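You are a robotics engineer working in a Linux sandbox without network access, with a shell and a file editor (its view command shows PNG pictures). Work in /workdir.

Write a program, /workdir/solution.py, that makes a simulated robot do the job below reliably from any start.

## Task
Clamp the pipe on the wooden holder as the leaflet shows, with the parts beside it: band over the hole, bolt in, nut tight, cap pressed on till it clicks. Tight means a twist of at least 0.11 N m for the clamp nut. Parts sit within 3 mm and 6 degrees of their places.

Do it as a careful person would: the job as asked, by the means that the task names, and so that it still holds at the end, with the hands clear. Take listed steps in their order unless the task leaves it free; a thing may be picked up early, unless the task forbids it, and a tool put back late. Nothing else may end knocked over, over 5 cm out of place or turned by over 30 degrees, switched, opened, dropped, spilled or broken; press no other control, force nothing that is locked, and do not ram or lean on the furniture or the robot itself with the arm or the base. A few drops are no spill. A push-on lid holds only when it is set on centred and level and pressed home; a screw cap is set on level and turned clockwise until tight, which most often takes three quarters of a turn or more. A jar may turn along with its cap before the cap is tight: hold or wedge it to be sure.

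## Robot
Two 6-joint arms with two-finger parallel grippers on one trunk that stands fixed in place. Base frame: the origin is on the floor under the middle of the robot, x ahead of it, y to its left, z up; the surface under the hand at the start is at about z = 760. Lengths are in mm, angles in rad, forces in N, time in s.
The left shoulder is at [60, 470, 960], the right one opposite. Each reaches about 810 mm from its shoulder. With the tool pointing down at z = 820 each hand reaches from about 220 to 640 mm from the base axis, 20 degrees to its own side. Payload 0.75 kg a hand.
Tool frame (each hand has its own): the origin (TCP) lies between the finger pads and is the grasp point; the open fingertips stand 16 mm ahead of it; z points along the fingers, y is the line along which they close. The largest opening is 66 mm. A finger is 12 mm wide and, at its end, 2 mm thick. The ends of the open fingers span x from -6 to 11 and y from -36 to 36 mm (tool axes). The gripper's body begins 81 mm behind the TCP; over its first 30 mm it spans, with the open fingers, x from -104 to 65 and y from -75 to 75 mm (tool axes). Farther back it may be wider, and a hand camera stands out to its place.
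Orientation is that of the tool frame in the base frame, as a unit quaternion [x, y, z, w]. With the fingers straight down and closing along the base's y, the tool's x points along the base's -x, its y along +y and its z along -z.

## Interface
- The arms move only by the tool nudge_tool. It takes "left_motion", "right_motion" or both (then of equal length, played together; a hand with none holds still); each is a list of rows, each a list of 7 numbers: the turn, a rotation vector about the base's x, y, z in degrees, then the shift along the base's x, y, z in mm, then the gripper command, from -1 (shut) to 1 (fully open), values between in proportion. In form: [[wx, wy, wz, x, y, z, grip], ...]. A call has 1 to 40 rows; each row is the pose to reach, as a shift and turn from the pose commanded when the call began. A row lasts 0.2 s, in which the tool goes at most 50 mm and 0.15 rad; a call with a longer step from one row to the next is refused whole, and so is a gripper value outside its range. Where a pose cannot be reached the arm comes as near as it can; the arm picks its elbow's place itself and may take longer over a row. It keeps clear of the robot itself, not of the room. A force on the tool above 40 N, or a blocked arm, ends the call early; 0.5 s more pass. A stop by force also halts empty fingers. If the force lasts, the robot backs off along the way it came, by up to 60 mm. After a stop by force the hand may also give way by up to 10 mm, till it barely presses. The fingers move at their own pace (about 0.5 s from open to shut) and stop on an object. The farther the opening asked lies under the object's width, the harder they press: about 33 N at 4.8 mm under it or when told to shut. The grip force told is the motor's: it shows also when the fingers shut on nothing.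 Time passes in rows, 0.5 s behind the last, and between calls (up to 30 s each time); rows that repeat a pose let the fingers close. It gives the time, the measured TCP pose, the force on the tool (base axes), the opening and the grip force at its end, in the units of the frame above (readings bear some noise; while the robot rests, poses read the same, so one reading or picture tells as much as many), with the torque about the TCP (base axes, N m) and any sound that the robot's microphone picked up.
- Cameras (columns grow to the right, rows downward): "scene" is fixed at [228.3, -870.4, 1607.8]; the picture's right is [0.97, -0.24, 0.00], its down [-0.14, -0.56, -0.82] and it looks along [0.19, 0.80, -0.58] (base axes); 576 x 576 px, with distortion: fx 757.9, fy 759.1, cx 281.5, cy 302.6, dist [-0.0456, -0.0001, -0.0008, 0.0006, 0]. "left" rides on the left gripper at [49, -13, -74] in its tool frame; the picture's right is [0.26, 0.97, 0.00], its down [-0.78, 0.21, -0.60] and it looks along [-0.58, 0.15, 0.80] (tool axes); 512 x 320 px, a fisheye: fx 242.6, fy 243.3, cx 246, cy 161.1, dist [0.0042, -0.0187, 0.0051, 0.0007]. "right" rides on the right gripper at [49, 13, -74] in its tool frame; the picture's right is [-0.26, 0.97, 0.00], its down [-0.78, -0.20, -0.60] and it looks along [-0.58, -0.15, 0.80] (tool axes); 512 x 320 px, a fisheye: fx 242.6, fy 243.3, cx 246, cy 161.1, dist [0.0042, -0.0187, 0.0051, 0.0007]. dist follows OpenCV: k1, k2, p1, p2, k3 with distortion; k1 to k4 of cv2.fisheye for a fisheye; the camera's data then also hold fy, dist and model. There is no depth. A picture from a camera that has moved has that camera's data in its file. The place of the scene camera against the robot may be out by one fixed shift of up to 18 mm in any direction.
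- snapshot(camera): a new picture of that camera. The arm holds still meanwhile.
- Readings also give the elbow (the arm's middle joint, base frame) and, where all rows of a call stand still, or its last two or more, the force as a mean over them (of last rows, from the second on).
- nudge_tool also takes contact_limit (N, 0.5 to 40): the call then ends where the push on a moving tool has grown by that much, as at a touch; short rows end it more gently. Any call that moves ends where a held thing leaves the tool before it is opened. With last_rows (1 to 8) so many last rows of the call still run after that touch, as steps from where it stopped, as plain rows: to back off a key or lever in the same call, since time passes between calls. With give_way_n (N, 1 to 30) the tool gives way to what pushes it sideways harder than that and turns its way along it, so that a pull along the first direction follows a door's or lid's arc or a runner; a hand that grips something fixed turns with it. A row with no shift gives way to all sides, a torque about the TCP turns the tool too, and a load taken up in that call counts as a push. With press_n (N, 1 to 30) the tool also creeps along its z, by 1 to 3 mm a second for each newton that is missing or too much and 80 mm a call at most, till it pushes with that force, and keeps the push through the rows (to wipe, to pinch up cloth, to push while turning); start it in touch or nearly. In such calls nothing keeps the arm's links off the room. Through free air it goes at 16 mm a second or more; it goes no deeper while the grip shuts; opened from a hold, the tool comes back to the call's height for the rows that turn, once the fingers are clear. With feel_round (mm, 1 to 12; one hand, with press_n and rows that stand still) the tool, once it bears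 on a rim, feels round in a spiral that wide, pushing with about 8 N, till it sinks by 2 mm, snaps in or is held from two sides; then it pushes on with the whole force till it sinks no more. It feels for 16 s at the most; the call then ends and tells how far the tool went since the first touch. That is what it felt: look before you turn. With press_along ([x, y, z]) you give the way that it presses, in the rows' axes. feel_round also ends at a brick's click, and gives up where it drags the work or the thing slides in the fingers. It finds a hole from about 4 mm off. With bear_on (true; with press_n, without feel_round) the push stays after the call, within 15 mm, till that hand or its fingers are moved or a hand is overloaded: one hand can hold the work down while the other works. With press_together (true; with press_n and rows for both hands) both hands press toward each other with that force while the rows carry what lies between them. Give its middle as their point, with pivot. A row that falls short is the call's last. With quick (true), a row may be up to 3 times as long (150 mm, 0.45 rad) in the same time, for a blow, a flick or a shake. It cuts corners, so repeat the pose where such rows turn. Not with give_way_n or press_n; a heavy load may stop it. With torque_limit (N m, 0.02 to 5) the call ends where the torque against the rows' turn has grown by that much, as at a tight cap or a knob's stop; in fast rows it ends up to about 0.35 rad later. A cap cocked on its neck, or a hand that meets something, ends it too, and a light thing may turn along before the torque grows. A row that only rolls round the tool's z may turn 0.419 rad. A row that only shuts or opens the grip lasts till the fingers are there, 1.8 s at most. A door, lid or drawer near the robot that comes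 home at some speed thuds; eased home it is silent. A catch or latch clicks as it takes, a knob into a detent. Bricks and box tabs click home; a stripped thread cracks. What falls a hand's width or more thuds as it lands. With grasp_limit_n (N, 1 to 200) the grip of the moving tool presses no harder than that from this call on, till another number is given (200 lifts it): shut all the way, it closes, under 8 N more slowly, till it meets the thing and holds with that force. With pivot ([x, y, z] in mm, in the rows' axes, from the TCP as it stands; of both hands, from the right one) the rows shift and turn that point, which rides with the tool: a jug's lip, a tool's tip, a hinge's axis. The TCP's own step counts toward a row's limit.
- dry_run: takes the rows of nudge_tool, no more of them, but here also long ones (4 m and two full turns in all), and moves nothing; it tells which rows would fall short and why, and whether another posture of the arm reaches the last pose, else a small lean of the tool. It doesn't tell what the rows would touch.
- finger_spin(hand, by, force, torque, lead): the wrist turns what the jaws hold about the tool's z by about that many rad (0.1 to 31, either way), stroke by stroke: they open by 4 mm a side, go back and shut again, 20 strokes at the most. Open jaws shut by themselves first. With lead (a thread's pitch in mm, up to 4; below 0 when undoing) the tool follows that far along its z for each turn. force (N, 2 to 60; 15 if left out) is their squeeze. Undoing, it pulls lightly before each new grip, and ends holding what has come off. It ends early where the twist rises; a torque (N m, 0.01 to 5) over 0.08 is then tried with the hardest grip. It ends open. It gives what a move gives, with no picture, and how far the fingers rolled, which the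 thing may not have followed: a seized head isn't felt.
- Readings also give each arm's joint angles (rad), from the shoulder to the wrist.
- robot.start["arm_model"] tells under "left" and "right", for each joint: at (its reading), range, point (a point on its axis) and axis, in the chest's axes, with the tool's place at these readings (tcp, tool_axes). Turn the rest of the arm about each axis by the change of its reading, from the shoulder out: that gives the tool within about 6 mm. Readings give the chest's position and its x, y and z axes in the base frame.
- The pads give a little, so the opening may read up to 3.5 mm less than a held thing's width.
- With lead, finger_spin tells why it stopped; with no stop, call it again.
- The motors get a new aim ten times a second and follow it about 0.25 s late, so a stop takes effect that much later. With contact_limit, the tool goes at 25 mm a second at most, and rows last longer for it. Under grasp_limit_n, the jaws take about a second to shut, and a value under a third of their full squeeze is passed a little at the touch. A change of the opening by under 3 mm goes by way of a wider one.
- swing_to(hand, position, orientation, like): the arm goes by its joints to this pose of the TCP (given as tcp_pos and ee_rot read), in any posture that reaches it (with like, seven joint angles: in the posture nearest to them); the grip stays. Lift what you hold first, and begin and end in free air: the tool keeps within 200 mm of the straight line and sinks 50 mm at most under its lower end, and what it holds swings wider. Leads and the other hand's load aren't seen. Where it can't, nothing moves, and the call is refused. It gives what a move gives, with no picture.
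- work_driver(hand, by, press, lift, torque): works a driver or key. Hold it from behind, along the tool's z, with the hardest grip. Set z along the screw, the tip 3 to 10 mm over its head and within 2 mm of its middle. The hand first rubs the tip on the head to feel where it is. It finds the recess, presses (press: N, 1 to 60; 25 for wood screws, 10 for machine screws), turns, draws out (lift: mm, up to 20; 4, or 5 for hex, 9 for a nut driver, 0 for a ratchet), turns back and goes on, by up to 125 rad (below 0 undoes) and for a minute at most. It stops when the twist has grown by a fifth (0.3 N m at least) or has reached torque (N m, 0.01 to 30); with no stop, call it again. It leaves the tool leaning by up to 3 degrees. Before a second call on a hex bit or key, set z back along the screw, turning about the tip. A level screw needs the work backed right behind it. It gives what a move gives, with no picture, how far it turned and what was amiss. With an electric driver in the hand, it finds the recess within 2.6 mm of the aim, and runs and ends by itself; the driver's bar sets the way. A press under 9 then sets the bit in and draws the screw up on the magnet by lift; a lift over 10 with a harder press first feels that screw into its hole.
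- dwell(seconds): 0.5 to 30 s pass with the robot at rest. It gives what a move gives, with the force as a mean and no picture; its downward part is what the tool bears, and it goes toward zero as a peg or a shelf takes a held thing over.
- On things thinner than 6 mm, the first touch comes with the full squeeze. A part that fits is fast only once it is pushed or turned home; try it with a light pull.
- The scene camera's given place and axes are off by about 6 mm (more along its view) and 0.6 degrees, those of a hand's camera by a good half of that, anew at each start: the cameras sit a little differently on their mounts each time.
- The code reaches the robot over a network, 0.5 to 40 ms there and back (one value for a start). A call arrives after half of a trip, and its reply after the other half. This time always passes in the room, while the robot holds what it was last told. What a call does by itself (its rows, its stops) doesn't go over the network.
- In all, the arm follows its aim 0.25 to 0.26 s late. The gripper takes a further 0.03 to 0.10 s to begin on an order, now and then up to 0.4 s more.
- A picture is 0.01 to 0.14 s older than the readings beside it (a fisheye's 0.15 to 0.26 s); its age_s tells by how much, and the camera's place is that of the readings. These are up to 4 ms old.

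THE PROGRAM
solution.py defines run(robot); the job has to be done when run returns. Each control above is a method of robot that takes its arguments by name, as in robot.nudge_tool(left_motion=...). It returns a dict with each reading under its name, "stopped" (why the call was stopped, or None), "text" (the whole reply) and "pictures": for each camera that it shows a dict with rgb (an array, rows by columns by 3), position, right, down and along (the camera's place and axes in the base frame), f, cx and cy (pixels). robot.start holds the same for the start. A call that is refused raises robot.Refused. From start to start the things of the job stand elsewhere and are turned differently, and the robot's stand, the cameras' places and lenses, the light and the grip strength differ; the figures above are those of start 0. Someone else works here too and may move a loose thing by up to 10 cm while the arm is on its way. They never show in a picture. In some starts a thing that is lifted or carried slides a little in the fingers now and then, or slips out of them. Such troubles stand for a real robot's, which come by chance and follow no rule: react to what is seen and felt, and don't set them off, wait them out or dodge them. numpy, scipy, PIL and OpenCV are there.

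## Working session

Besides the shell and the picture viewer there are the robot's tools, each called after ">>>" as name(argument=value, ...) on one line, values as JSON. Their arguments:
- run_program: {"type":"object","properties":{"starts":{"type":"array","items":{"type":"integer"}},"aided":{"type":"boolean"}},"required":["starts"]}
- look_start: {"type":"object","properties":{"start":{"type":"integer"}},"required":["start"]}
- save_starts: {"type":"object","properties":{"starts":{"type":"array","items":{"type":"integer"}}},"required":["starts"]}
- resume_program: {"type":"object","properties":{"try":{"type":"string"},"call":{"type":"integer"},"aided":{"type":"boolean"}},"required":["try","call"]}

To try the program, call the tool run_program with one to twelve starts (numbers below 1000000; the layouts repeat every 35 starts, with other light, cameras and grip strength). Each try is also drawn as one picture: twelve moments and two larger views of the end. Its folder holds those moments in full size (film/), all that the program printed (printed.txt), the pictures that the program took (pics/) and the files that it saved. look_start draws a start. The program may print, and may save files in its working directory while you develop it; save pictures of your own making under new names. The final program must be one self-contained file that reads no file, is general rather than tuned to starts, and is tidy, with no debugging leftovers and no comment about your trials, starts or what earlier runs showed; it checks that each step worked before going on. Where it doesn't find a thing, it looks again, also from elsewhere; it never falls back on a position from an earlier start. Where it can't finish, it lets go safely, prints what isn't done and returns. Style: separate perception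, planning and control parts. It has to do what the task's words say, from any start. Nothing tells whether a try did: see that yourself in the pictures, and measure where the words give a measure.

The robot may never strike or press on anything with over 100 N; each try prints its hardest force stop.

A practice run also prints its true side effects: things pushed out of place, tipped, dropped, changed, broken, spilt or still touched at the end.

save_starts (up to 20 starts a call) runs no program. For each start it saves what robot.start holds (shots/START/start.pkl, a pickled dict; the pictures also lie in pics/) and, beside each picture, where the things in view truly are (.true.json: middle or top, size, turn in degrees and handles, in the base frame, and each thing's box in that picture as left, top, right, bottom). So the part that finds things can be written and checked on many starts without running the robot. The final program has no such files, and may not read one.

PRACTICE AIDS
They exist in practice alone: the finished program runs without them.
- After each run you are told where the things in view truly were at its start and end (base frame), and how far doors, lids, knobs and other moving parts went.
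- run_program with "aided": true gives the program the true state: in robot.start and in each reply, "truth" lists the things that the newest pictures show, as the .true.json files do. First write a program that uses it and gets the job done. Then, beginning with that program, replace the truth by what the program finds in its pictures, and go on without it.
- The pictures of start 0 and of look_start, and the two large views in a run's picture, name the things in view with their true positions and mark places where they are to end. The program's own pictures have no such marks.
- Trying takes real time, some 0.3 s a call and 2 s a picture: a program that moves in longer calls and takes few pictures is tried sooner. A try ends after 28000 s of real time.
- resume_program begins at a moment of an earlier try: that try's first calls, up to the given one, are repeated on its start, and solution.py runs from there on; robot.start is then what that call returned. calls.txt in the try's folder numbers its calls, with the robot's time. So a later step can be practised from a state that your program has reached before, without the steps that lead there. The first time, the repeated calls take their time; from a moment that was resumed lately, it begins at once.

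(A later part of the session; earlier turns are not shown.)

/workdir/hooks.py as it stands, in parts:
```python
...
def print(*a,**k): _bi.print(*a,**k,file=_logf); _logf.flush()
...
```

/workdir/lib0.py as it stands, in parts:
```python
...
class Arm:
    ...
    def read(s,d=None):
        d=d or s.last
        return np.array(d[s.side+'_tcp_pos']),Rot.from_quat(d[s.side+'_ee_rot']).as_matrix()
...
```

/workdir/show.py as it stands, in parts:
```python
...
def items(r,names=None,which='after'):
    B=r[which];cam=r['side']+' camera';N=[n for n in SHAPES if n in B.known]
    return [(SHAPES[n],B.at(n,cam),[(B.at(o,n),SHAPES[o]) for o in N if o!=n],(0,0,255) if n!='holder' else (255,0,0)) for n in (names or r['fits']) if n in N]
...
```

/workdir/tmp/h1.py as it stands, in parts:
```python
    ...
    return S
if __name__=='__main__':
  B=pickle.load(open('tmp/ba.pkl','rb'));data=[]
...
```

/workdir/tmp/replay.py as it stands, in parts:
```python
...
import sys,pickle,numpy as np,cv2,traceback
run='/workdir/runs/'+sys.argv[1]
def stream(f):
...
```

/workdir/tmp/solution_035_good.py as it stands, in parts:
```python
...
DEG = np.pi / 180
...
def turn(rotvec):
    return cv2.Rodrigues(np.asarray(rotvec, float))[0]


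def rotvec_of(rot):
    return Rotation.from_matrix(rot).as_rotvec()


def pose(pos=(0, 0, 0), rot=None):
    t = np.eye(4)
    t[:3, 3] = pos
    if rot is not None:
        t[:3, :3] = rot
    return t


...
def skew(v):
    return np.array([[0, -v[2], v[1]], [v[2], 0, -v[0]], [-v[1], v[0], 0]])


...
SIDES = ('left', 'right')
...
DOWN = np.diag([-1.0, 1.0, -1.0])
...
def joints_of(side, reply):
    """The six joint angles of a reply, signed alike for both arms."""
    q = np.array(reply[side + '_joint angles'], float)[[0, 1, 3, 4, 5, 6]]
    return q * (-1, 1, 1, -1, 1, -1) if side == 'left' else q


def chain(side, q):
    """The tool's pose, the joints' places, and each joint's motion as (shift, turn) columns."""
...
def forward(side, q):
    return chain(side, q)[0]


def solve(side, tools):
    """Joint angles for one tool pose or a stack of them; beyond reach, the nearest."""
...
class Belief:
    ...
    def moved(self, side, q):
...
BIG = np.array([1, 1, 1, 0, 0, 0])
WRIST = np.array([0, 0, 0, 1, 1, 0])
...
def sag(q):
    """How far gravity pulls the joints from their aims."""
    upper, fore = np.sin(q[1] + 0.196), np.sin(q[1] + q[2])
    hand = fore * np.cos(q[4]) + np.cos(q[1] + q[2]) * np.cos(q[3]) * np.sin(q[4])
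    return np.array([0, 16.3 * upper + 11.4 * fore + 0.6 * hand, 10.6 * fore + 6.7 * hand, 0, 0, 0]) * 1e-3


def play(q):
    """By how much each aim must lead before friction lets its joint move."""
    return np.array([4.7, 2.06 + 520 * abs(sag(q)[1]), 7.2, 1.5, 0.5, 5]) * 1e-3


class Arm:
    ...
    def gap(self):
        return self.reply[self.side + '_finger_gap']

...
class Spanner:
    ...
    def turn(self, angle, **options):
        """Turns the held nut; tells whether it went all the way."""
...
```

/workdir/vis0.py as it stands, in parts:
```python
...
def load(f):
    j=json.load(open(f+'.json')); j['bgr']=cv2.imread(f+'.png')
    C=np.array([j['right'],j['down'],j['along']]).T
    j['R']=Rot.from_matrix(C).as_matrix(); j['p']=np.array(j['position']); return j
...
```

```bash
cd /workdir && cat > tmp/al1.py <<'E'
import sys,pickle,numpy as np
np.set_printoptions(precision=0,suppress=True,linewidth=200)
G={};exec(open('/workdir/tmp/solution_035_good.py').read(),G)
L=pickle.load(open('/workdir/tmp/arm_%s.pkl'%sys.argv[1],'rb'));last={}
for e in L:
    p=last.get(e['side'])
    if p and any(int(a.split('-')[0])<=e['n']<=int(a.split('-')[1]) for a in sys.argv[2:]):
        f=lambda v:' '.join('%4.0f'%(1000*x) for x in v[:5])
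        print(e['n'],e['side'][0],e['where'][-2][:6].ljust(6),e['where'][-1][:6].ljust(6),'daim',f(e['aim']-p['aim']),'| dq',f(e['q']-p['q']),'| lead',f(e['aim']+G['sag'](e['q'])-e['q']),'| play %.0f'%(1000*G['play'](e['q'])[1]),'' if e['ran'] else 'STOP')
    last[e['side']]=e
E
./py tmp/al1.py 036_start66 292-311 326-341 361-373
```

```text
292 l feel_f roll   daim    0    0    0   25   -3 | dq    3    0   14   26  -21 | lead   -3   -0  -14   -0   21 | play 16 
293 l step   follow daim    3    0  -14  -13   -3 | dq   -0   -0    0  -12   -4 | lead    0    0  -28   -1   22 | play 16 
294 l step   follow daim   -0   -0    1    4    1 | dq    0   -0   -0   -4   -2 | lead   -0    0  -27    7   25 | play 16 
295 l step   follow daim    0   -0    0    2    1 | dq    0    0   -5    4    9 | lead   -0   -0  -22    4   18 | play 16 
296 l step   follow daim    0    0   -0    0    2 | dq    0   -0   -0    0   -0 | lead   -0    0  -22    5   20 | play 16 
297 l step   follow daim    0   -0    0    1    1 | dq    0   -0   -0    0   -0 | lead   -0    0  -21    5   21 | play 16 
298 l step   follow daim    0   -0    0    0    1 | dq    0   -0   -4    2    6 | lead   -0    0  -17    3   16 | play 16 
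299 l feel_f set_ga daim    0   -0   17    0    0 | dq    1   -0   10    1   -7 | lead   -1    0  -10    3   23 | play 16 
300 l turn   roll   daim    2    5    7  -35  -24 | dq    0    4   -7  -33    4 | lead    0    1    4    0   -5 | play 16 STOP
301 l turn   roll   daim   -0   -1   -4   -0    3 | dq   -0   -0    0   -0    0 | lead    0    0   -0   -0   -3 | play 16 
302 l turn   roll   daim    0    0    0   -0    0 | dq    1   -0    0   -2    0 | lead   -0    0   -0    2   -3 | play 16 
303 l turn   roll   daim    0    0    0   -0    0 | dq   -0   -1    1   -1   -1 | lead   -0    1   -1    2   -1 | play 16 
304 l turn   roll   daim    0    0    0   -0    0 | dq   -0    2   -3   -0    3 | lead   -0   -1    2    2   -3 | play 16 
305 l turn   roll   daim    0    0    0   -0    0 | dq   -1   -1    2    0   -2 | lead    0    0   -0    1   -1 | play 16 
306 l releas set_ga daim   -0   -0    0    0    0 | dq    0   -3    4    5   -6 | lead   -0    3   -4   -4    5 | play 16 
309 l step   follow daim    0   -3  -14   11   18 | dq   -0    0  -13    7   26 | lead    0   -0   -5    1   -2 | play 16 
310 l feel_f roll   daim   -0    0    5   11   -5 | dq    1   -1    1   10  -11 | lead   -1    1   -1    2    4 | play 16 
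311 l feel_f set_ga daim    1   -1    1    0   -1 | dq   -0   -0    0   -1    0 | lead    0    0   -0    3    3 | play 16 
327 l step   follow daim    0    1   18   -0   -8 | dq    0   -1   35    0  -28 | lead   -0    1  -11    2   10 | play 16 
328 l step   follow daim    0   -1  -16    0   -0 | dq    0    1   -7    0    4 | lead   -0   -1  -20    2    6 | play 16 
329 l step   follow daim    0    1   -4   -2    3 | dq   -0   -0   -0    1    0 | lead    0    0  -23   -1    9 | play 16 
330 l feel_f roll   daim   -0   -0   23   14   13 | dq   -1   -9   21    9    5 | lead    1    9  -21    4   17 | play 16 
331 l step   follow daim   -1   -9   -5    5  -11 | dq    0    0   -5    5   -5 | lead   -0   -0  -22    4   11 | play 16 
332 l step   follow daim    0    0   -1    0    2 | dq   -0   -1    0    2   -5 | lead    0    1  -22    2   18 | play 16 
333 l step   follow daim   -0   -1    2    0   -0 | dq   -0   -0   -0   -0   -0 | lead    0    0  -21    2   18 | play 16 
334 l step   follow daim   -0   -0    0    0    1 | dq    0   -0    0    0   -3 | lead   -0    0  -20    3   23 | play 16 
335 l step   follow daim    0   -0    0    0    1 | dq    0   -0    0    0    0 | lead   -0    0  -20    3   24 | play 16 
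336 l step   follow daim    0   -0    0   -0    1 | dq    0   -1    8    0   -3 | lead   -0    1  -28    3   28 | play 16 
337 l step   follow daim    0   -1    2   -1    0 | dq   -1    0   -1    4   10 | lead    1   -0  -25   -2   19 | play 16 
338 l step   follow daim   -1    0   -1   -0    2 | dq    0   -1   -5   -2    7 | lead   -0    1  -21   -1   13 | play 16 
339 l step   follow daim    0   -1    1   -2   -2 | dq    0   -0   -1    0    1 | lead   -0    0  -19   -3   10 | play 16 
340 l step   follow daim    0   -0    0   -1   -1 | dq   -0   -0   -0   -0   -0 | lead    0    0  -19   -3    9 | play 16 
341 l feel_f set_ga daim   -0   -0   19    0    0 | dq    0  -10   19   -4  -18 | lead   -0   10  -19    0   27 | play 16 
362 l feel_f roll   daim    0    0    1   26   -4 | dq    3   -9   31   22  -34 | lead   -3    8  -31    1   23 | play 16 
363 l step   follow daim    3   -9    3    4  -10 | dq   -0   -1    1    6   -6 | lead    0    1  -28   -0   18 | play 16 
364 l step   follow daim   -0   -1    1   -2    0 | dq   -0   -0    0   -0   -2 | lead    0    0  -27   -2   20 | play 15 
365 l step   follow daim   -0   -0    1   -0    1 | dq    0    0    0    1   -3 | lead   -0   -0  -27   -3   24 | play 16 
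366 l step   follow daim    0    0   -0   -2    2 | dq    0   -0    0   -0   -0 | lead   -0    0  -27   -5   26 | play 15 
367 l step   follow daim    0   -0    1   -1    1 | dq    0   -0    0   -1    1 | lead   -0    0  -27   -4   26 | play 15 
368 l step   follow daim    0   -0    1   -0    1 | dq   -0   -0    1    0   -0 | lead    0    0  -26   -5   27 | play 15 
369 l step   follow daim   -0   -0    1   -0    1 | dq   -0   -3    7   -0   -4 | lead    0    3  -33   -5   32 | play 15 
370 l step   follow daim   -0   -3    7    1   -5 | dq   -0   -0   -0    0    0 | lead    0    0  -26   -4   27 | play 15 
371 l step   follow daim   -0   -0    0    0    1 | dq    0   -7   14    0   -7 | lead   -0    7  -39   -4   36 | play 15 
372 l step   follow daim    0   -7   14   -1  -12 | dq    0   -1    1   -0   -0 | lead   -0    1  -26   -5   24 | play 15 
373 l feel_f set_ga daim    0   -1   26    0   -7 | dq    0   -6   10    0   -5 | lead   -0    6  -10   -5   23 | play 15 
```

```bash
cd /workdir && cat > tmp/al2.py <<'E'
import sys,pickle,numpy as np
np.set_printoptions(precision=1,suppress=True,linewidth=200)
def calls(run):
    out=[]
    with open(run+'/calls.stream','rb') as f:
        while True:
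            try: out.append(pickle.load(f))
            except EOFError: return out
C=calls('runs/'+sys.argv[1])
for i in map(int,sys.argv[2:]):
    k,kw,r,t=C[i]
    print(i,'L',r['left_tcp_pos'],'F',r['left_contact_force'],'M',r['left_moment'],'q',np.round(r['left_joint angles'],3).tolist(),'| R',r['right_tcp_pos'],r['right_contact_force'])
E
./py tmp/al2.py 036_start66 285 288 291 292 297 299 310 330 337 359 362 367 371 385 395; RAW=1 SC=1 COLS=2 ./py show.py runs/036_start66 290,291,360,361; ls runs/036_start66/film
```

```text
285 L [431.7, 7.9, 836.8] F [1.8, -1.6, -0.5] M [0.05, -0.04, -0.08] q [0.925, 0.993, 0.0, 0.707, -0.094, 1.384, 1.573] | R [400.4, -153.3, 854.5] [0.2, -0.1, -0.2]
288 L [428.2, 3.8, 835.3] F [-2.9, 2.7, -0.2] M [-0.04, -0.02, 0.07] q [0.927, 0.993, 0.0, 0.71, -0.077, 1.375, -1.564] | R [400.4, -153.3, 854.4] [0.1, 0.2, 0.5]
00_0s.png
01_48s.png
02_79s.png
03_118s.png
04_156s.png
05_226s.png
06_290s.png
07_417s.png
08_519s.png
09_733s.png
10_860s.png
11_1003s.pngTraceback (most recent call last):
  File "/workdir/tmp/al2.py", line 12, in <module>
    print(i,'L',r['left_tcp_pos'],'F',r['left_contact_force'],'M',r['left_moment'],'q',np.round(r['left_joint angles'],3).tolist(),'| R',r['right_tcp_pos'],r['right_contact_force'])
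                ~^^^^^^^^^^^^^^^^
KeyError: 'left_tcp_pos'
```

View /workdir/tmp/a.png

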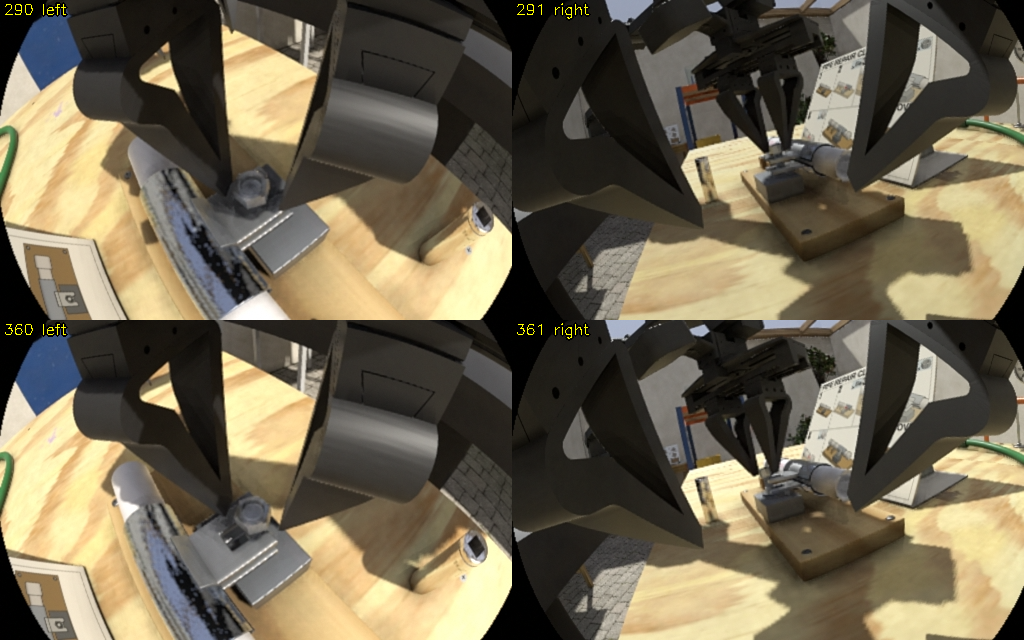

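```bash
cd /workdir && ./py tmp/al2.py 036_start66 285 288 289 292 297 299 310 330 337 359 362 367 371 385 395 | sed 's/, /,/g'; cat src/d_kinematics.py
```

```text
285 L [431.7,7.9,836.8] F [1.8,-1.6,-0.5] M [0.05,-0.04,-0.08] q [0.925,0.993,0.0,0.707,-0.094,1.384,1.573] | R [400.4,-153.3,854.5] [0.2,-0.1,-0.2]
288 L [428.2,3.8,835.3] F [-2.9,2.7,-0.2] M [-0.04,-0.02,0.07] q [0.927,0.993,0.0,0.71,-0.077,1.375,-1.564] | R [400.4,-153.3,854.4] [0.1,0.2,0.5]
289 L [428.2,3.8,835.3] F [-6.1,7.2,-1.1] M [-0.05,-0.05,-0.07] q [0.927,0.993,0.0,0.71,-0.077,1.375,-1.562] | R [400.4,-153.3,854.4] [0.0,0.7,0.6]
292 L [434.3,7.3,831.4] F [4.3,-5.4,-1.5] M [-0.08,0.01,-0.05] q [0.925,0.993,0.0,0.724,-0.103,1.354,1.581] | R [400.4,-153.3,854.4] [0.4,0.5,0.4]
297 L [432.8,5.1,833.3] F [-0.6,-1.4,-1.3] M [-0.07,0.02,0.08] q [0.925,0.993,0.0,0.719,-0.091,1.356,1.581] | R [400.4,-153.3,854.4] [0.1,-0.7,0.8]
299 L [433.1,7.1,831.7] F [4.9,-5.9,-0.7] M [-0.07,-0.11,-0.1] q [0.923,0.993,0.0,0.726,-0.094,1.356,1.583] | R [400.4,-153.3,854.4] [-0.2,-0.5,-0.3]
310 L [431.7,4.9,835.4] F [6.3,-8.1,0.1] M [0.08,-0.02,-0.04] q [0.923,0.993,0.0,0.71,-0.08,1.368,0.134] | R [400.4,-153.3,854.4] [0.2,-0.2,-0.3]
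330 L [426.8,10.6,830.9] F [-2.4,2.2,-1.5] M [-0.04,-0.06,-0.08] q [0.925,0.979,0.0,0.752,-0.082,1.365,1.894] | R [400.4,-153.3,854.4] [-0.1,0.2,0.2]
337 L [428.7,11.0,831.2] F [1.7,-2.3,-2.3] M [0.0,0.05,-0.02] q [0.925,0.977,0.0,0.754,-0.093,1.358,1.899] | R [400.4,-153.3,854.4] [0.2,-0.2,0.5]
359 L [416.1,6.0,834.4] F [-4.9,8.1,-0.4] M [-0.06,-0.03,-0.11] q [0.941,0.932,0.0,0.834,-0.077,1.307,-1.555] | R [400.4,-153.2,854.4] [0.2,-0.2,-0.5]
362 L [420.7,9.5,830.8] F [-1.3,1.0,-1.9] M [-0.08,-0.01,-0.05] q [0.939,0.923,0.0,0.864,-0.099,1.272,1.593] | R [400.4,-153.2,854.4] [-0.1,-0.2,0.5]
367 L [422.3,8.9,831.5] F [6.6,-9.0,-2.3] M [-0.06,-0.09,0.0] q [0.939,0.922,0.0,0.866,-0.105,1.262,1.597] | R [400.4,-153.2,854.4] [0.8,-0.8,0.3]
371 L [421.1,10.4,831.5] F [9.8,-11.9,-1.9] M [0.08,0.03,-0.07] q [0.939,0.911,0.0,0.888,-0.105,1.251,1.597] | R [400.4,-153.2,854.4] [0.0,0.1,0.8]
385 L [416.7,11.5,829.1] F [4.2,-5.3,-1.9] M [-0.01,-0.1,-0.11] q [0.939,0.895,0.0,0.925,-0.089,1.229,1.543] | R [400.4,-153.2,854.4] [1.0,0.2,-0.5]
395 L [419.4,9.2,830.6] F [9.7,-11.8,-2.4] M [0.1,0.03,0.03] q [0.939,0.89,0.0,0.93,-0.096,1.208,1.553] | R [400.4,-153.2,854.4] [-1.4,0.8,0.2]

# ======================================================================================
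# Geometry of the arms
# ======================================================================================

SIDES = ('left', 'right')
SHOULDERS = {'left': np.array([60.0, 470, 960]), 'right': np.array([60.0, -470, 960])}
UPPER_ARM, FOREARM, HAND = np.array([59.55, 0, 300]), 300.0, 199.7
STRAIGHTEST = 0.42   # the elbow is never told to go straighter
JOINT_LOW = np.array([-2.9, -1.7, 0.53, -2.2, 0.15, -2.95])
JOINT_HIGH = np.array([2.9, 1.195, 2.75, 2.2, 2.1, 2.95])
DOWN = np.diag([-1.0, 1.0, -1.0])


def other_side(side):
    return SIDES[1 - SIDES.index(side)]


def joints_of(side, reply):
    """The six joint angles of a reply, signed alike for both arms."""
    q = np.array(reply[side + '_joint angles'], float)[[0, 1, 3, 4, 5, 6]]
    return q * (-1, 1, 1, -1, 1, -1) if side == 'left' else q


def chain(side, q):
    """The tool's pose, the joints' places, and each joint's motion as (shift, turn) columns."""
    at, rot, places, axes = SHOULDERS[side], np.eye(3), [], []
    for angle, axis, link in zip(q, (Z, Y, Y, Z, Y, Z),
                                 (0 * Z, UPPER_ARM, FOREARM * Z, 0 * Z, 0 * Z, HAND * Z)):
        places.append(at)
        axes.append(rot @ axis)
        rot = rot @ turn(axis * angle)
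        at = at + rot @ link
    return pose(at, rot), np.array(places), np.hstack([np.cross(places, axes), axes]).T


def forward(side, q):
    return chain(side, q)[0]


def solve(side, tools):
    """Joint angles for one tool pose or a stack of them; beyond reach, the nearest."""
    tools = np.asarray(tools)
    rot = tools[..., :3, :3]
    x, y, z = np.moveaxis(tools[..., :3, 3] - HAND * rot[..., 2] - SHOULDERS[side], -1, 0)
    waist, out = np.arctan2(y, x), np.hypot(x, y)
    upper, skewed = np.linalg.norm(UPPER_ARM), np.arctan2(UPPER_ARM[0], UPPER_ARM[2])
    bend = np.arccos(np.clip((out ** 2 + z ** 2 - upper ** 2 - FOREARM ** 2)
                             / (2 * upper * FOREARM), -1, np.cos(STRAIGHTEST - skewed)))
    lean = np.arctan2(out, z) - np.arctan2(FOREARM * np.sin(bend), upper + FOREARM * np.cos(bend))
    c, s, cw, sw = np.cos(lean + bend), np.sin(lean + bend), np.cos(waist), np.sin(waist)
    forearm = np.array([[cw * c, sw * c, -s], [-sw, cw, 0 * c], [cw * s, sw * s, c]])
    m = np.moveaxis(forearm, (0, 1), (-2, -1)) @ rot
    return np.stack([waist, lean - skewed, bend + skewed, np.arctan2(m[..., 1, 2], m[..., 0, 2]),
                     np.arccos(np.clip(m[..., 2, 2], -1, 1)),
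                     np.arctan2(m[..., 2, 1], -m[..., 2, 0])], -1)


def heading_of(tool):
    """How far a downward hand is turned from DOWN, counterclockwise."""
    return np.arctan2(-tool[0, 1], tool[1, 1])


def joint_room(q):
    """How far the nearest joint is from the end of its useful range; below 0 out of reach."""
    return np.minimum(q - JOINT_LOW, JOINT_HIGH - q).min(-1)
```

```bash
cd /workdir && grep -n "stopped in\|out of reach" runs/03[1246]_*/log.txt | sed 's/runs.//; s/.log.txt:[0-9]*://; s/nudge_tool: stopped in row [0-9]*//' | cut -c1-60 | awk '{k=$1; $1=""; a[k]=a[k] $2 substr($3,2,1) substr($6,1,5) " "} END{for(k in a) print k, a[k]}' | sort | awk 'NF>2'; grep -h "left the tool" runs/036_start70/log.txt | cut -c1-220; for r in 031_start147 031_start152 034_start58 036_start70 034_start37 034_start40 034_start50 034_start128; do echo $r; done | xargs -P2 -n1 ./py tmp/replay.py 2>&1 | grep _start
```

```text
031_start146 #209rheld #548rtorqu 
031_start147 #289ltorqu #366ltorqu 
031_start148 #52rheld #90rheld #413ltorqu #439ltorqu #496ltorqu 
031_start152 #88rforce #114rforce #341ltorqu #426ltorqu 
031_start155 #46rheld #84rheld #911ltorqu 
032_start163 #54rheld #400ltorqu 
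034_start58 #65rforce #320ltorqu #398ltorqu 
036_start66 #223ltorqu #300ltorqu #346ltorqu #467ltorqu #505ltorqu 
036_start70 #128lheld #169lheld #421ltorqu 
  #128 nudge_tool: stopped in row 7 (left hand): the held thing left the tool; the commanded pose is now the measured one
  #169 nudge_tool: stopped in row 6 (left hand): the held thing left the tool; the commanded pose is now the measured one
031_start147 435 436
031_start152 500 501
034_start58 473 474
036_start70 486 487
034_start40 650 651
034_start37 697 698
034_start128 416 417
034_start50 483 484
```

```bash
cd /workdir && cat > tmp/ae1.py <<'E'
import sys,pickle,numpy as np
from scipy.optimize import least_squares
np.set_printoptions(precision=1,suppress=True,linewidth=200)
exec(open('/workdir/tmp/solution_035_good.py').read())
def calls(run):
    out=[]
    with open('/workdir/runs/'+run+'/calls.stream','rb') as f:
        while True:
            try: out.append(pickle.load(f))
            except EOFError: return out
def segments(run,side):
    C=calls(run);q=joints_of(side,C[0][2])
    def anchor(q,rot=None):
        t=forward(side,q-sag(q));return pose(t[:3,3]-2*Z,t[:3,:3] if rot is None else rot)
    cmd=anchor(q,DOWN);segs=[['start',0,cmd,q,[]]]
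    for i,(k,kw,r,t) in enumerate(C):
        if k!='nudge_tool': continue
        q0=q;q=joints_of(side,r);mine=side+'_motion' in kw
        if mine:
            row=np.array(kw[side+'_motion'][-1]);cmd=pose(cmd[:3,3]+row[3:6],turn(row[:3]*DEG)@cmd[:3,:3])
        if r['stopped']:
            if mine: cmd=anchor(q)
            segs.append([('own ' if mine else 'other ')+r['stopped'][-28:-18],i,cmd,q,[]])
        elif mine: segs[-1][4].append((i,cmd,q0,q,r[side+'_finger_gap'],len(kw[side+'_motion'])))
    return segs
def fitseg(side,S):
    cmds=np.array([s[1] for s in S]);q0=np.array([s[2] for s in S]);q=np.array([s[3] for s in S])
    sg=np.array([sag(x) for x in q]);pl=np.array([play(x) for x in q]);moved=np.abs(q-q0)>0.03
    def res(x):
        t=cmds.copy();t[:,:3,3]+=x[:3];t[:,:3,:3]=t[:,:3,:3]@turn(x[3:]/1000)
        d=(solve(side,t)+sg-q-np.sign(q-q0)*moved*pl)[:,:5]
        return (d/np.where(moved[:,:5],0.004,np.hypot(0.004,pl[:,:5]))).ravel()
    f=least_squares(lambda x:np.r_[res(x),x/15],np.zeros(6),loss='soft_l1')
    return f.x,np.sqrt(np.mean(res(np.zeros(6))**2)),np.sqrt(np.mean(res(f.x)**2))
if __name__=='__main__':
  for run in sys.argv[1:]:
    for side in SIDES:
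        for why,i,cmd,q,S in segments(run,side):
            if len(S)<12: continue
            x,a,b=fitseg(side,S);t=forward(side,q-sag(q));m=forward(side,q)
            print(run[1:].replace('_start',':'),side[0],why,i,'n',len(S),x,'rms %.1f>%.1f'%(a,b),'| q-sag',np.r_[t[:3,3]-cmd[:3,3],1000*rotvec_of(cmd[:3,:3].T@t[:3,:3])].round(0),'meas E',(1000*rotvec_of(cmd[:3,:3].T@m[:3,:3])).round(0))
E
./py tmp/ae1.py 031_start148 031_start152 034_start58 036_start66 036_start70 031_start146 031_start147 | sed 's/\. / /g; s/  */ /g'
```

```text
31:148 l other pose is no 90 n 154 [ 1.2 -3 -2.3 -0.5 5.8 0 ] rms 2.3>0.7 | q-sag [ 1 -3 -1 2 3 17.] meas E [-8 21 17.]
31:148 l own pose is no 413 n 23 [-1.7 -0.1 -1.1 4.1 3.8 -0 ] rms 1.3>0.4 | q-sag [0 0 2 0 0 0.] meas E [28 21 1.]
31:148 l own pose is no 439 n 48 [-0.1 0.7 -1.3 0.5 4 -0 ] rms 1.0>0.6 | q-sag [0 0 2 0 0 0.] meas E [20 29 0.]
31:148 l own pose is no 496 n 29 [-0.7 1.2 -1.5 -2.1 8.8 0 ] rms 1.0>0.6 | q-sag [0 0 2 0 0 0.] meas E [ 1 35 1.]
31:148 r start 0 n 25 [ 0.6 -0.1 0.3 0.7 -1.2 0 ] rms 1.1>0.9 | q-sag [ 0 0 2 -5 -4 -7.] meas E [16 13 -7.]
31:148 r own pose is no 52 n 18 [-0.1 -0.6 -0.6 0.7 -1.3 0 ] rms 1.2>1.0 | q-sag [0 0 2 0 0 0.] meas E [ 27 -21 2.]
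31:148 r own pose is no 90 n 64 [-0.1 -0.6 -0.1 -1.2 2.9 -0 ] rms 1.4>1.3 | q-sag [0 0 2 0 0 0.] meas E [-25 12 13.]
31:148 r other pose is no 496 n 22 [-1.4 -1.6 -1.6 -0.9 4.9 0 ] rms 2.4>2.2 | q-sag [ 0 -0 0 2 -2 6.] meas E [-16 17 12.]
31:152 l other pose is no 114 n 96 [ 1.7 3.4 0.5 0.6 5.6 -0 ] rms 1.9>1.1 | q-sag [ 2 3 2 -0 5 -12.] meas E [ 9 39 -10.]
31:152 l own pose is no 341 n 72 [-0.1 0.1 -0.9 3.3 -0.4 -0 ] rms 1.1>0.8 | q-sag [0 0 2 0 0 0.] meas E [33 16 0.]
31:152 l own pose is no 426 n 24 [-1.4 0.7 -3 0.1 6.2 -0 ] rms 1.7>1.2 | q-sag [0 0 2 0 0 0.] meas E [ 3 37 -0.]
31:152 r start 0 n 47 [-0 0.3 0.4 0.7 -0.5 0 ] rms 1.1>1.0 | q-sag [ 0 0 2 -3 -4 -6.] meas E [12 19 -6.]
31:152 r own pose is no 88 n 13 [ 0.2 -0.9 -0 -5.2 -0.7 0 ] rms 1.4>0.9 | q-sag [0 0 2 0 0 0.] meas E [ 27 -17 17.]
31:152 r own pose is no 114 n 58 [-1 -0.2 -1 1.5 -0.6 0 ] rms 1.5>1.3 | q-sag [0 0 2 0 0 0.] meas E [ 27 -18 17.]
31:152 r other pose is no 426 n 25 [-2.3 0.3 0.8 0.3 0.4 -0 ] rms 1.9>1.6 | q-sag [-1 1 2 7 -4 1.] meas E [-9 20 11.]
34:58 l other pose is no 65 n 144 [ 1.3 0.2 3 0.8 -1.1 0 ] rms 1.7>0.9 | q-sag [ 3 -0 6 1 -7 -1.] meas E [ 7 25 3.]
34:58 l own pose is no 320 n 69 [-1.4 -0.1 -1.5 3.3 6.3 -0 ] rms 2.1>1.1 | q-sag [0 0 2 0 0 0.] meas E [27 25 1.]
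34:58 l own pose is no 398 n 25 [-0.3 1.1 -1 -2 5.2 0 ] rms 0.9>0.8 | q-sag [0 0 2 0 0 0.] meas E [-2 37 1.]
34:58 r start 0 n 30 [ 0.1 0.3 1 -0.9 -0.5 -0 ] rms 1.2>1.1 | q-sag [ 0 0 2 -5 -4 -4.] meas E [16 14 -4.]
34:58 r own pose is no 65 n 30 [-1.3 -0.6 -1.1 1.4 -3.9 -0 ] rms 2.2>1.5 | q-sag [0 0 2 0 0 0.] meas E [ 27 -20 14.]
34:58 r other pose is no 398 n 25 [-1.6 -1.3 -0.9 -0.8 -1.6 -0 ] rms 2.9>2.4 | q-sag [-0 -1 0 3 -4 -0.] meas E [-11 19 10.]
36:66 l start 0 n 45 [-0.2 -0.4 -0.4 2.5 -0.5 -0 ] rms 1.2>1.1 | q-sag [ 0 0 2 6 -3 5.] meas E [-23 12 5.]
36:66 l own pose is no 223 n 64 [ 0.3 -0.2 -0.4 3 1 -0 ] rms 1.3>0.9 | q-sag [0 0 2 0 0 0.] meas E [36 9 2.]
36:66 l own pose is no 300 n 41 [-0.6 0.1 -0.6 1.8 0.5 -0 ] rms 1.2>0.9 | q-sag [0 0 2 0 0 0.] meas E [27 26 2.]
36:66 l own pose is no 346 n 99 [-1.4 0.4 -0.8 6.3 -1.1 -0 ] rms 2.4>0.9 | q-sag [0 0 2 0 0 0.] meas E [35 11 3.]
36:66 l own pose is no 467 n 33 [-1.5 0.3 -0.9 6.6 3.6 0 ] rms 1.4>0.7 | q-sag [0 0 2 0 0 0.] meas E [22 30 2.]
36:66 l own pose is no 505 n 100 [-0.8 -0.1 -0.7 3.7 2 0 ] rms 1.2>0.9 | q-sag [0 0 2 0 0 0.] meas E [29 23 2.]
36:66 r start 0 n 89 [ 0.3 -0.1 0.8 -2.6 -3.1 0 ] rms 1.2>1.0 | q-sag [ 0 0 2 -5 -7 -1.] meas E [ 5 17 -1.]
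36:66 r other pose is no 505 n 25 [ 0 -0.5 1.6 -3.5 1.4 0 ] rms 2.0>1.7 | q-sag [ 2 -0 4 1 -2 -8.] meas E [-12 14 9.]
36:70 l start 0 n 46 [-0.4 0.4 -0.1 0.5 1.1 -0 ] rms 1.3>1.2 | q-sag [ 0 0 2 5 -4 5.] meas E [-18 14 5.]
36:70 l own pose is no 128 n 21 [-1.4 -1 -1.7 -3.8 5.3 0 ] rms 1.4>1.0 | q-sag [0 0 2 0 0 0.] meas E [-19 28 -1.]
36:70 l own pose is no 169 n 169 [-0.5 0.4 -1 -2.5 6.2 0 ] rms 1.7>0.8 | q-sag [0 0 2 0 0 0.] meas E [-20 28 -1.]
36:70 l own pose is no 421 n 14 [-1.3 -0.2 -0.9 0.4 4 -0 ] rms 0.6>0.5 | q-sag [0 0 2 0 0 0.] meas E [-1 35 -1.]
36:70 r start 0 n 36 [ 0.7 0.1 -0.1 -1.1 -1.5 -0 ] rms 1.1>1.0 | q-sag [ 0 0 2 -6 -2 -5.] meas E [17 16 -5.]
36:70 r other pose is no 421 n 28 [ 0.2 1.5 -1.1 6.8 4.7 0 ] rms 4.0>3.5 | q-sag [ 1 3 2 10 -2 -11.] meas E [-4 25 -1.]
31:146 l start 0 n 17 [-0.9 0 -1.1 1.9 0.1 -0 ] rms 1.4>1.1 | q-sag [ 0 0 2 8 -6 5.] meas E [-18 13 5.]
31:146 r start 0 n 107 [-0.2 -0 0.8 -0.8 -1.8 0 ] rms 1.1>1.0 | q-sag [ 0 0 2 -5 -7 -3.] meas E [ 9 12 -3.]
31:146 r own pose is no 209 n 297 [ 1.3 -2.1 7.4 -1.7 1.2 0 ] rms 2.1>0.8 | q-sag [0 0 2 0 0 0.] meas E [35 6 -5.]
31:146 r own pose is no 548 n 38 [ 0 -0.1 -0.6 0.5 2.4 0 ] rms 1.7>1.7 | q-sag [0 0 2 0 0 0.] meas E [22 29 0.]
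31:147 l start 0 n 138 [ 0.2 -0.3 -0.8 2.7 -1.5 -0 ] rms 1.0>0.8 | q-sag [ 0 0 2 9 -4 7.] meas E [-17 15 7.]
31:147 l own pose is no 289 n 64 [-0.6 0.1 -1.6 3 2.5 -0 ] rms 1.3>0.7 | q-sag [0 0 2 0 0 0.] meas E [22 29 -1.]
31:147 l own pose is no 366 n 20 [-0.9 -0 -1.5 3.3 3.6 0 ] rms 0.8>0.7 | q-sag [0 0 2 0 0 0.] meas E [ 6 36 -3.]
31:147 r start 0 n 49 [ 0.1 0 0.1 -0.9 -1.7 0 ] rms 1.3>1.3 | q-sag [ 0 0 2 -5 -4 -3.] meas E [16 13 -3.]
31:147 r other pose is no 366 n 24 [ 0.3 -1 -0.6 0.5 1.4 -0 ] rms 1.6>1.6 | q-sag [ 2 -0 2 6 -5 -7.] meas E [-6 16 2.]
```

```bash
cd /workdir && cat > tmp/ae2.py <<'E'
import sys,pickle,glob,numpy as np
np.set_printoptions(precision=1,suppress=True,linewidth=200)
exec(open('/workdir/tmp/solution_035_good.py').read())
def calls(run):
    out=[]
    with open('/workdir/runs/'+run+'/calls.stream','rb') as f:
        while True:
            try: out.append(pickle.load(f))
            except EOFError: return out
def prep(run):
    C=calls(run);L={e['n']:e for e in pickle.load(open(f'/workdir/tmp/arm_{run}.pkl','rb'))};D={}
    for side in SIDES:
        q=joints_of(side,C[0][2]);ev=[dict(kind='start',q=q)]
        for i,(k,kw,r,t) in enumerate(C):
            if k!='nudge_tool' or i not in L: continue
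            mine=side+'_motion' in kw;q0=q;q=L[i]['q'] if mine else joints_of(side,r)
            if r['stopped'] or not L[i]['ran']: ev.append(dict(kind='own' if mine else 'other',q=q,n=i))
            elif mine:
                w=L[i]['where'];gap=r[side+'_finger_gap'];rows=np.array(kw[side+'_motion'])
                what='go' if 'go' in w else 'roll' if w[-1]=='roll' else 'gap' if w[-1]=='set_gap' else 'settle' if 'settle' in w else 'line' if 'line' in w else 'x'
                free=what=='go' or (what in('roll','gap','settle','line') and not L[i]['holding'] and gap>18 and rows[-1,6]>-0.99) or (what=='settle' and 'carry_band' not in w) or 'lift' in w
                ev.append(dict(kind='move',rows=rows,q0=q0,q=q,n=i,what=what,free=free,nut='tighten' in w))
        D[side]=ev
    return D
if __name__=='__main__':
    runs=[f.split('arm_')[1][:-4] for f in sorted(glob.glob('/workdir/tmp/arm_0*.pkl'))]
    A={r:prep(r) for r in runs}
    # direction in which each joint was last driven, from the rows
    for r,D in A.items():
        for side,ev in D.items():
            for e in ev:
                if e['kind']!='move':
                    t=forward(side,e['q']-0.87*sag(e['q']));cmd=pose(t[:3,3],DOWN if e['kind']=='start' else t[:3,:3]);continue
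                T=np.array([cmd]+[pose(cmd[:3,3]+w[3:6],turn(w[:3]*DEG)@cmd[:3,:3]) for w in e['rows']]);cmd=T[-1]
                a=solve(side,T);pos=e['q0']-sag(e['q0']);p=play(e['q'])
                for x in a[1:]: pos=np.clip(pos,x-p,x+p)
                e['share']=(a[-1]-pos)/p;e['row']=e.pop('rows')[-1];e['sag']=sag(e['q']);e['play']=p
                tool,_,m=chain(side,a[-1]);J=np.vstack([m[:3]-skew(tool[:3,3])@m[3:],tool[:3,:3].T@m[3:]]);e['H']=np.linalg.inv(J)
    pickle.dump(A,open('/workdir/tmp/ae2.pkl','wb'));print(runs)
E
./py tmp/ae2.py && cat > tmp/ae3.py <<'E'
import sys,pickle,numpy as np
np.set_printoptions(precision=1,suppress=True,linewidth=200)
exec(open('/workdir/tmp/solution_035_good.py').read())
A=pickle.load(open('/workdir/tmp/ae2.pkl','rb'))
def sim(mode,both=True,share=1.0,dz=2.0,sp=3.0,sE=3e-3,jit=3e-3,sb=2e-3,qp=0.1,qb=0.3e-3,qE=0.0,sw=2e-3,sB=3.5e-3):
    out=[]
    for run,D in A.items():
        for side,ev in D.items():
            stops=0
            for e in ev:
                if e['kind']!='move':
                    stops+=e['kind']!='start'
                    if e['kind']=='other' and not both: continue
                    st=e['kind']=='start'
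                    t=forward(side,e['q']-(1 if st else share)*sag(e['q']));cmd=pose(t[:3,3]-(2 if st else dz)*Z,DOWN if st else t[:3,:3])
                    if st or mode!='kf': bias=np.zeros(6)
                    P=np.diag(np.r_[[1. if st else sp]*3,[1e-4 if st else sE]*2,0,sb,sb]**2);continue
                w=e['row'];cmd=pose(cmd[:3,3]+w[3:6],turn(w[:3]*DEG)@cmd[:3,:3])
                if not e['free']: continue
                aim=solve(side,cmd);lead=aim+e['sag']+bias-e['q'];dq=e['q']-e['q0'];p=e['play']
                long=e['what'] in('go','line')
                driven=BIG*(np.abs(dq)>0.004)*((np.abs(e['share'])>0.85) if long else 1)
                sgn=np.sign(e['share'] if long else dq)
                inn=np.where(driven,lead-sgn*p,np.where(BIG,lead-np.clip(lead,-p,p),lead));inn[5]=0
                out.append(np.r_[inn[:5],driven[:3],e['nut'],stops>0,long])
                if mode=='old':
                    if long:
                        short=driven*np.clip(inn,-.006,.006)
                    elif e['what']=='gap': short=np.clip(-2*BIG*dq,-.012,.012)*(np.abs(dq)>.0035)
                    else: short=np.zeros(6)
                    a,b=(chain(side,aim-s*short)[1][3] for s in(.15,0));cmd=pose(a-b)@cmd
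                    if e['what']!='roll': bias=bias-0.2*WRIST*np.clip(lead,-.008,.008)
                elif mode=='kf':
                    H=np.c_[e['H'],np.eye(6)[:,3:5]][:5];use=np.r_[(driven+(inn!=0))[:3]>0,True,True]
                    R=np.diag(np.r_[sB,sB,sB,sw,sw]**2)+jit**2*H[:,3:5]@H[:,3:5].T
                    H=H[use];R=R[np.ix_(use,use)];v=-inn[:5][use];S=H@P@H.T+R
                    m=v@np.linalg.solve(S,v)/len(v)
                    if m>2: S=H@P@H.T+R*m/2
                    K=P@H.T@np.linalg.inv(S);x=K@v;P=P-K@H@P+np.diag(np.r_[[qp]*3,qE,qE,0,qb,qb]**2)
                    cmd=pose(cmd[:3,3]+x[:3],cmd[:3,:3]@turn(x[3:6]));bias[3:5]+=x[6:]
    return np.array(out)
def show(name,o):
    s=name.ljust(24)
    for nut,stop in((1,0),(1,1),(0,0),(0,1)):
        k=o[(o[:,8]==nut)&(o[:,9]==stop)&(o[:,10]==0)]
        s+='| '+' '.join('%4.1f'%(1000*np.sqrt(np.mean(k[:,j]**2))) for j in range(5))+' '
    k=o[o[:,10]==1];s+='| long '+' '.join('%4.1f'%(1000*np.sqrt(np.mean(k[k[:,5+j]>0,j]**2))) for j in range(3))
    print(s,flush=True)
if __name__=='__main__':
    print('nut,nostop | nut,stop | other,nostop | other,stop')
    show('none',sim('none',False));show('old',sim('old',False));show('old both',sim('old'));show('old both .87',sim('old',share=.87,dz=.8));show('none both .87',sim('none',share=.87,dz=.8));show('kf',sim('kf',share=.87,dz=.8))
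E
time ./py tmp/ae3.py
```

```text
['031_start142', '031_start146', '031_start147', '031_start148', '031_start152', '031_start155', '032_start152', '032_start156', '032_start157', '032_start158', '032_start159', '032_start161', '032_start162', '032_start163', '032_start164', '032_start165', '034_start128', '034_start37', '034_start40', '034_start50', '034_start58', '036_start66', '036_start70']
nut,nostop | nut,stop | other,nostop | other,stop
none                    | 271.4 162.2 197.6 258.4 411.4 |  1.7  4.7 17.2  7.2 15.0 | 123.0 166.8 331.0 357.6 220.1 | 253.6 281.2 493.9 727.8 316.0 | long 225.3 235.1 395.6
old                     | 268.8 158.0 182.8 247.0 289.1 |  1.7  4.6 16.4  6.9 12.6 | 120.0 160.1 323.3 346.7 213.7 | 249.4 277.0 490.2 718.1 312.3 | long 221.8 231.9 393.0
old both                | 268.8 158.0 182.8 247.0 289.1 |  1.7  3.9 15.5  7.1 12.2 | 120.0 160.1 323.3 346.7 213.7 | 170.3 436.0 534.1 598.5 343.2 | long 162.3 269.5 392.4
old both .87            | 268.8 158.0 182.8 247.0 289.1 |  1.5  3.3 11.8  5.8  9.1 | 120.0 160.1 323.3 346.7 213.7 | 170.4 436.2 534.3 596.3 342.6 | long 162.4 269.6 392.4
none both .87           | 271.4 162.2 197.6 258.4 411.4 |  1.5  3.4 12.3  5.9  9.7 | 123.0 166.8 331.0 357.6 220.1 | 172.0 437.5 534.9 601.6 348.6 | long 164.5 271.7 394.3
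kf                      | 264.6 143.5 190.6 259.6 380.0 |  1.4  3.8 12.5  6.7 25.0 | 122.8 165.2 329.7 356.8 218.6 | 172.5 432.1 531.1 594.7 345.7 | long 164.3 268.1 392.7
real	0m6.598s
user	0m6.537s
sys	0m0.056s
```

```bash
cd /workdir; ls; cmp solution.py tmp/solution_035_good.py && echo same; diff -r src tmp/src_035 && echo srcsame; wc -l src/*.py; ls runs | tail -15
```

```text
__pycache__
build.py
dev.py
drops.json
holder_true.json
hooks.py
leaflet_true.json
lib0.py
lint.py
mont.py
pics
py
runs
shots
show.py
sm.sh
solution.py
src
start0
tl.sh
tmp
vis0.py
x1.py
x2.py
x3.py
x4.py
x5.py
x6.py
x7.py
x8.py
x9.py
same
srcsame
    99 src/a_geometry.py
   399 src/b_fit.py
   173 src/c_models.py
    66 src/d_kinematics.py
   114 src/e_belief.py
   254 src/f_eyes.py
   167 src/g_search.py
   182 src/h_plan.py
   224 src/i_grasp.py
   267 src/k_control.py
   133 src/m_handling.py
   198 src/m_scout.py
   151 src/m_spanner.py
   515 src/n_job.py
  2942 total
035_start48
035_start53
035_start57
035_start60
035_start68
036_start61
036_start62
036_start63
036_start64
036_start65
036_start66
036_start69
036_start70
036_start73
036_start74
```

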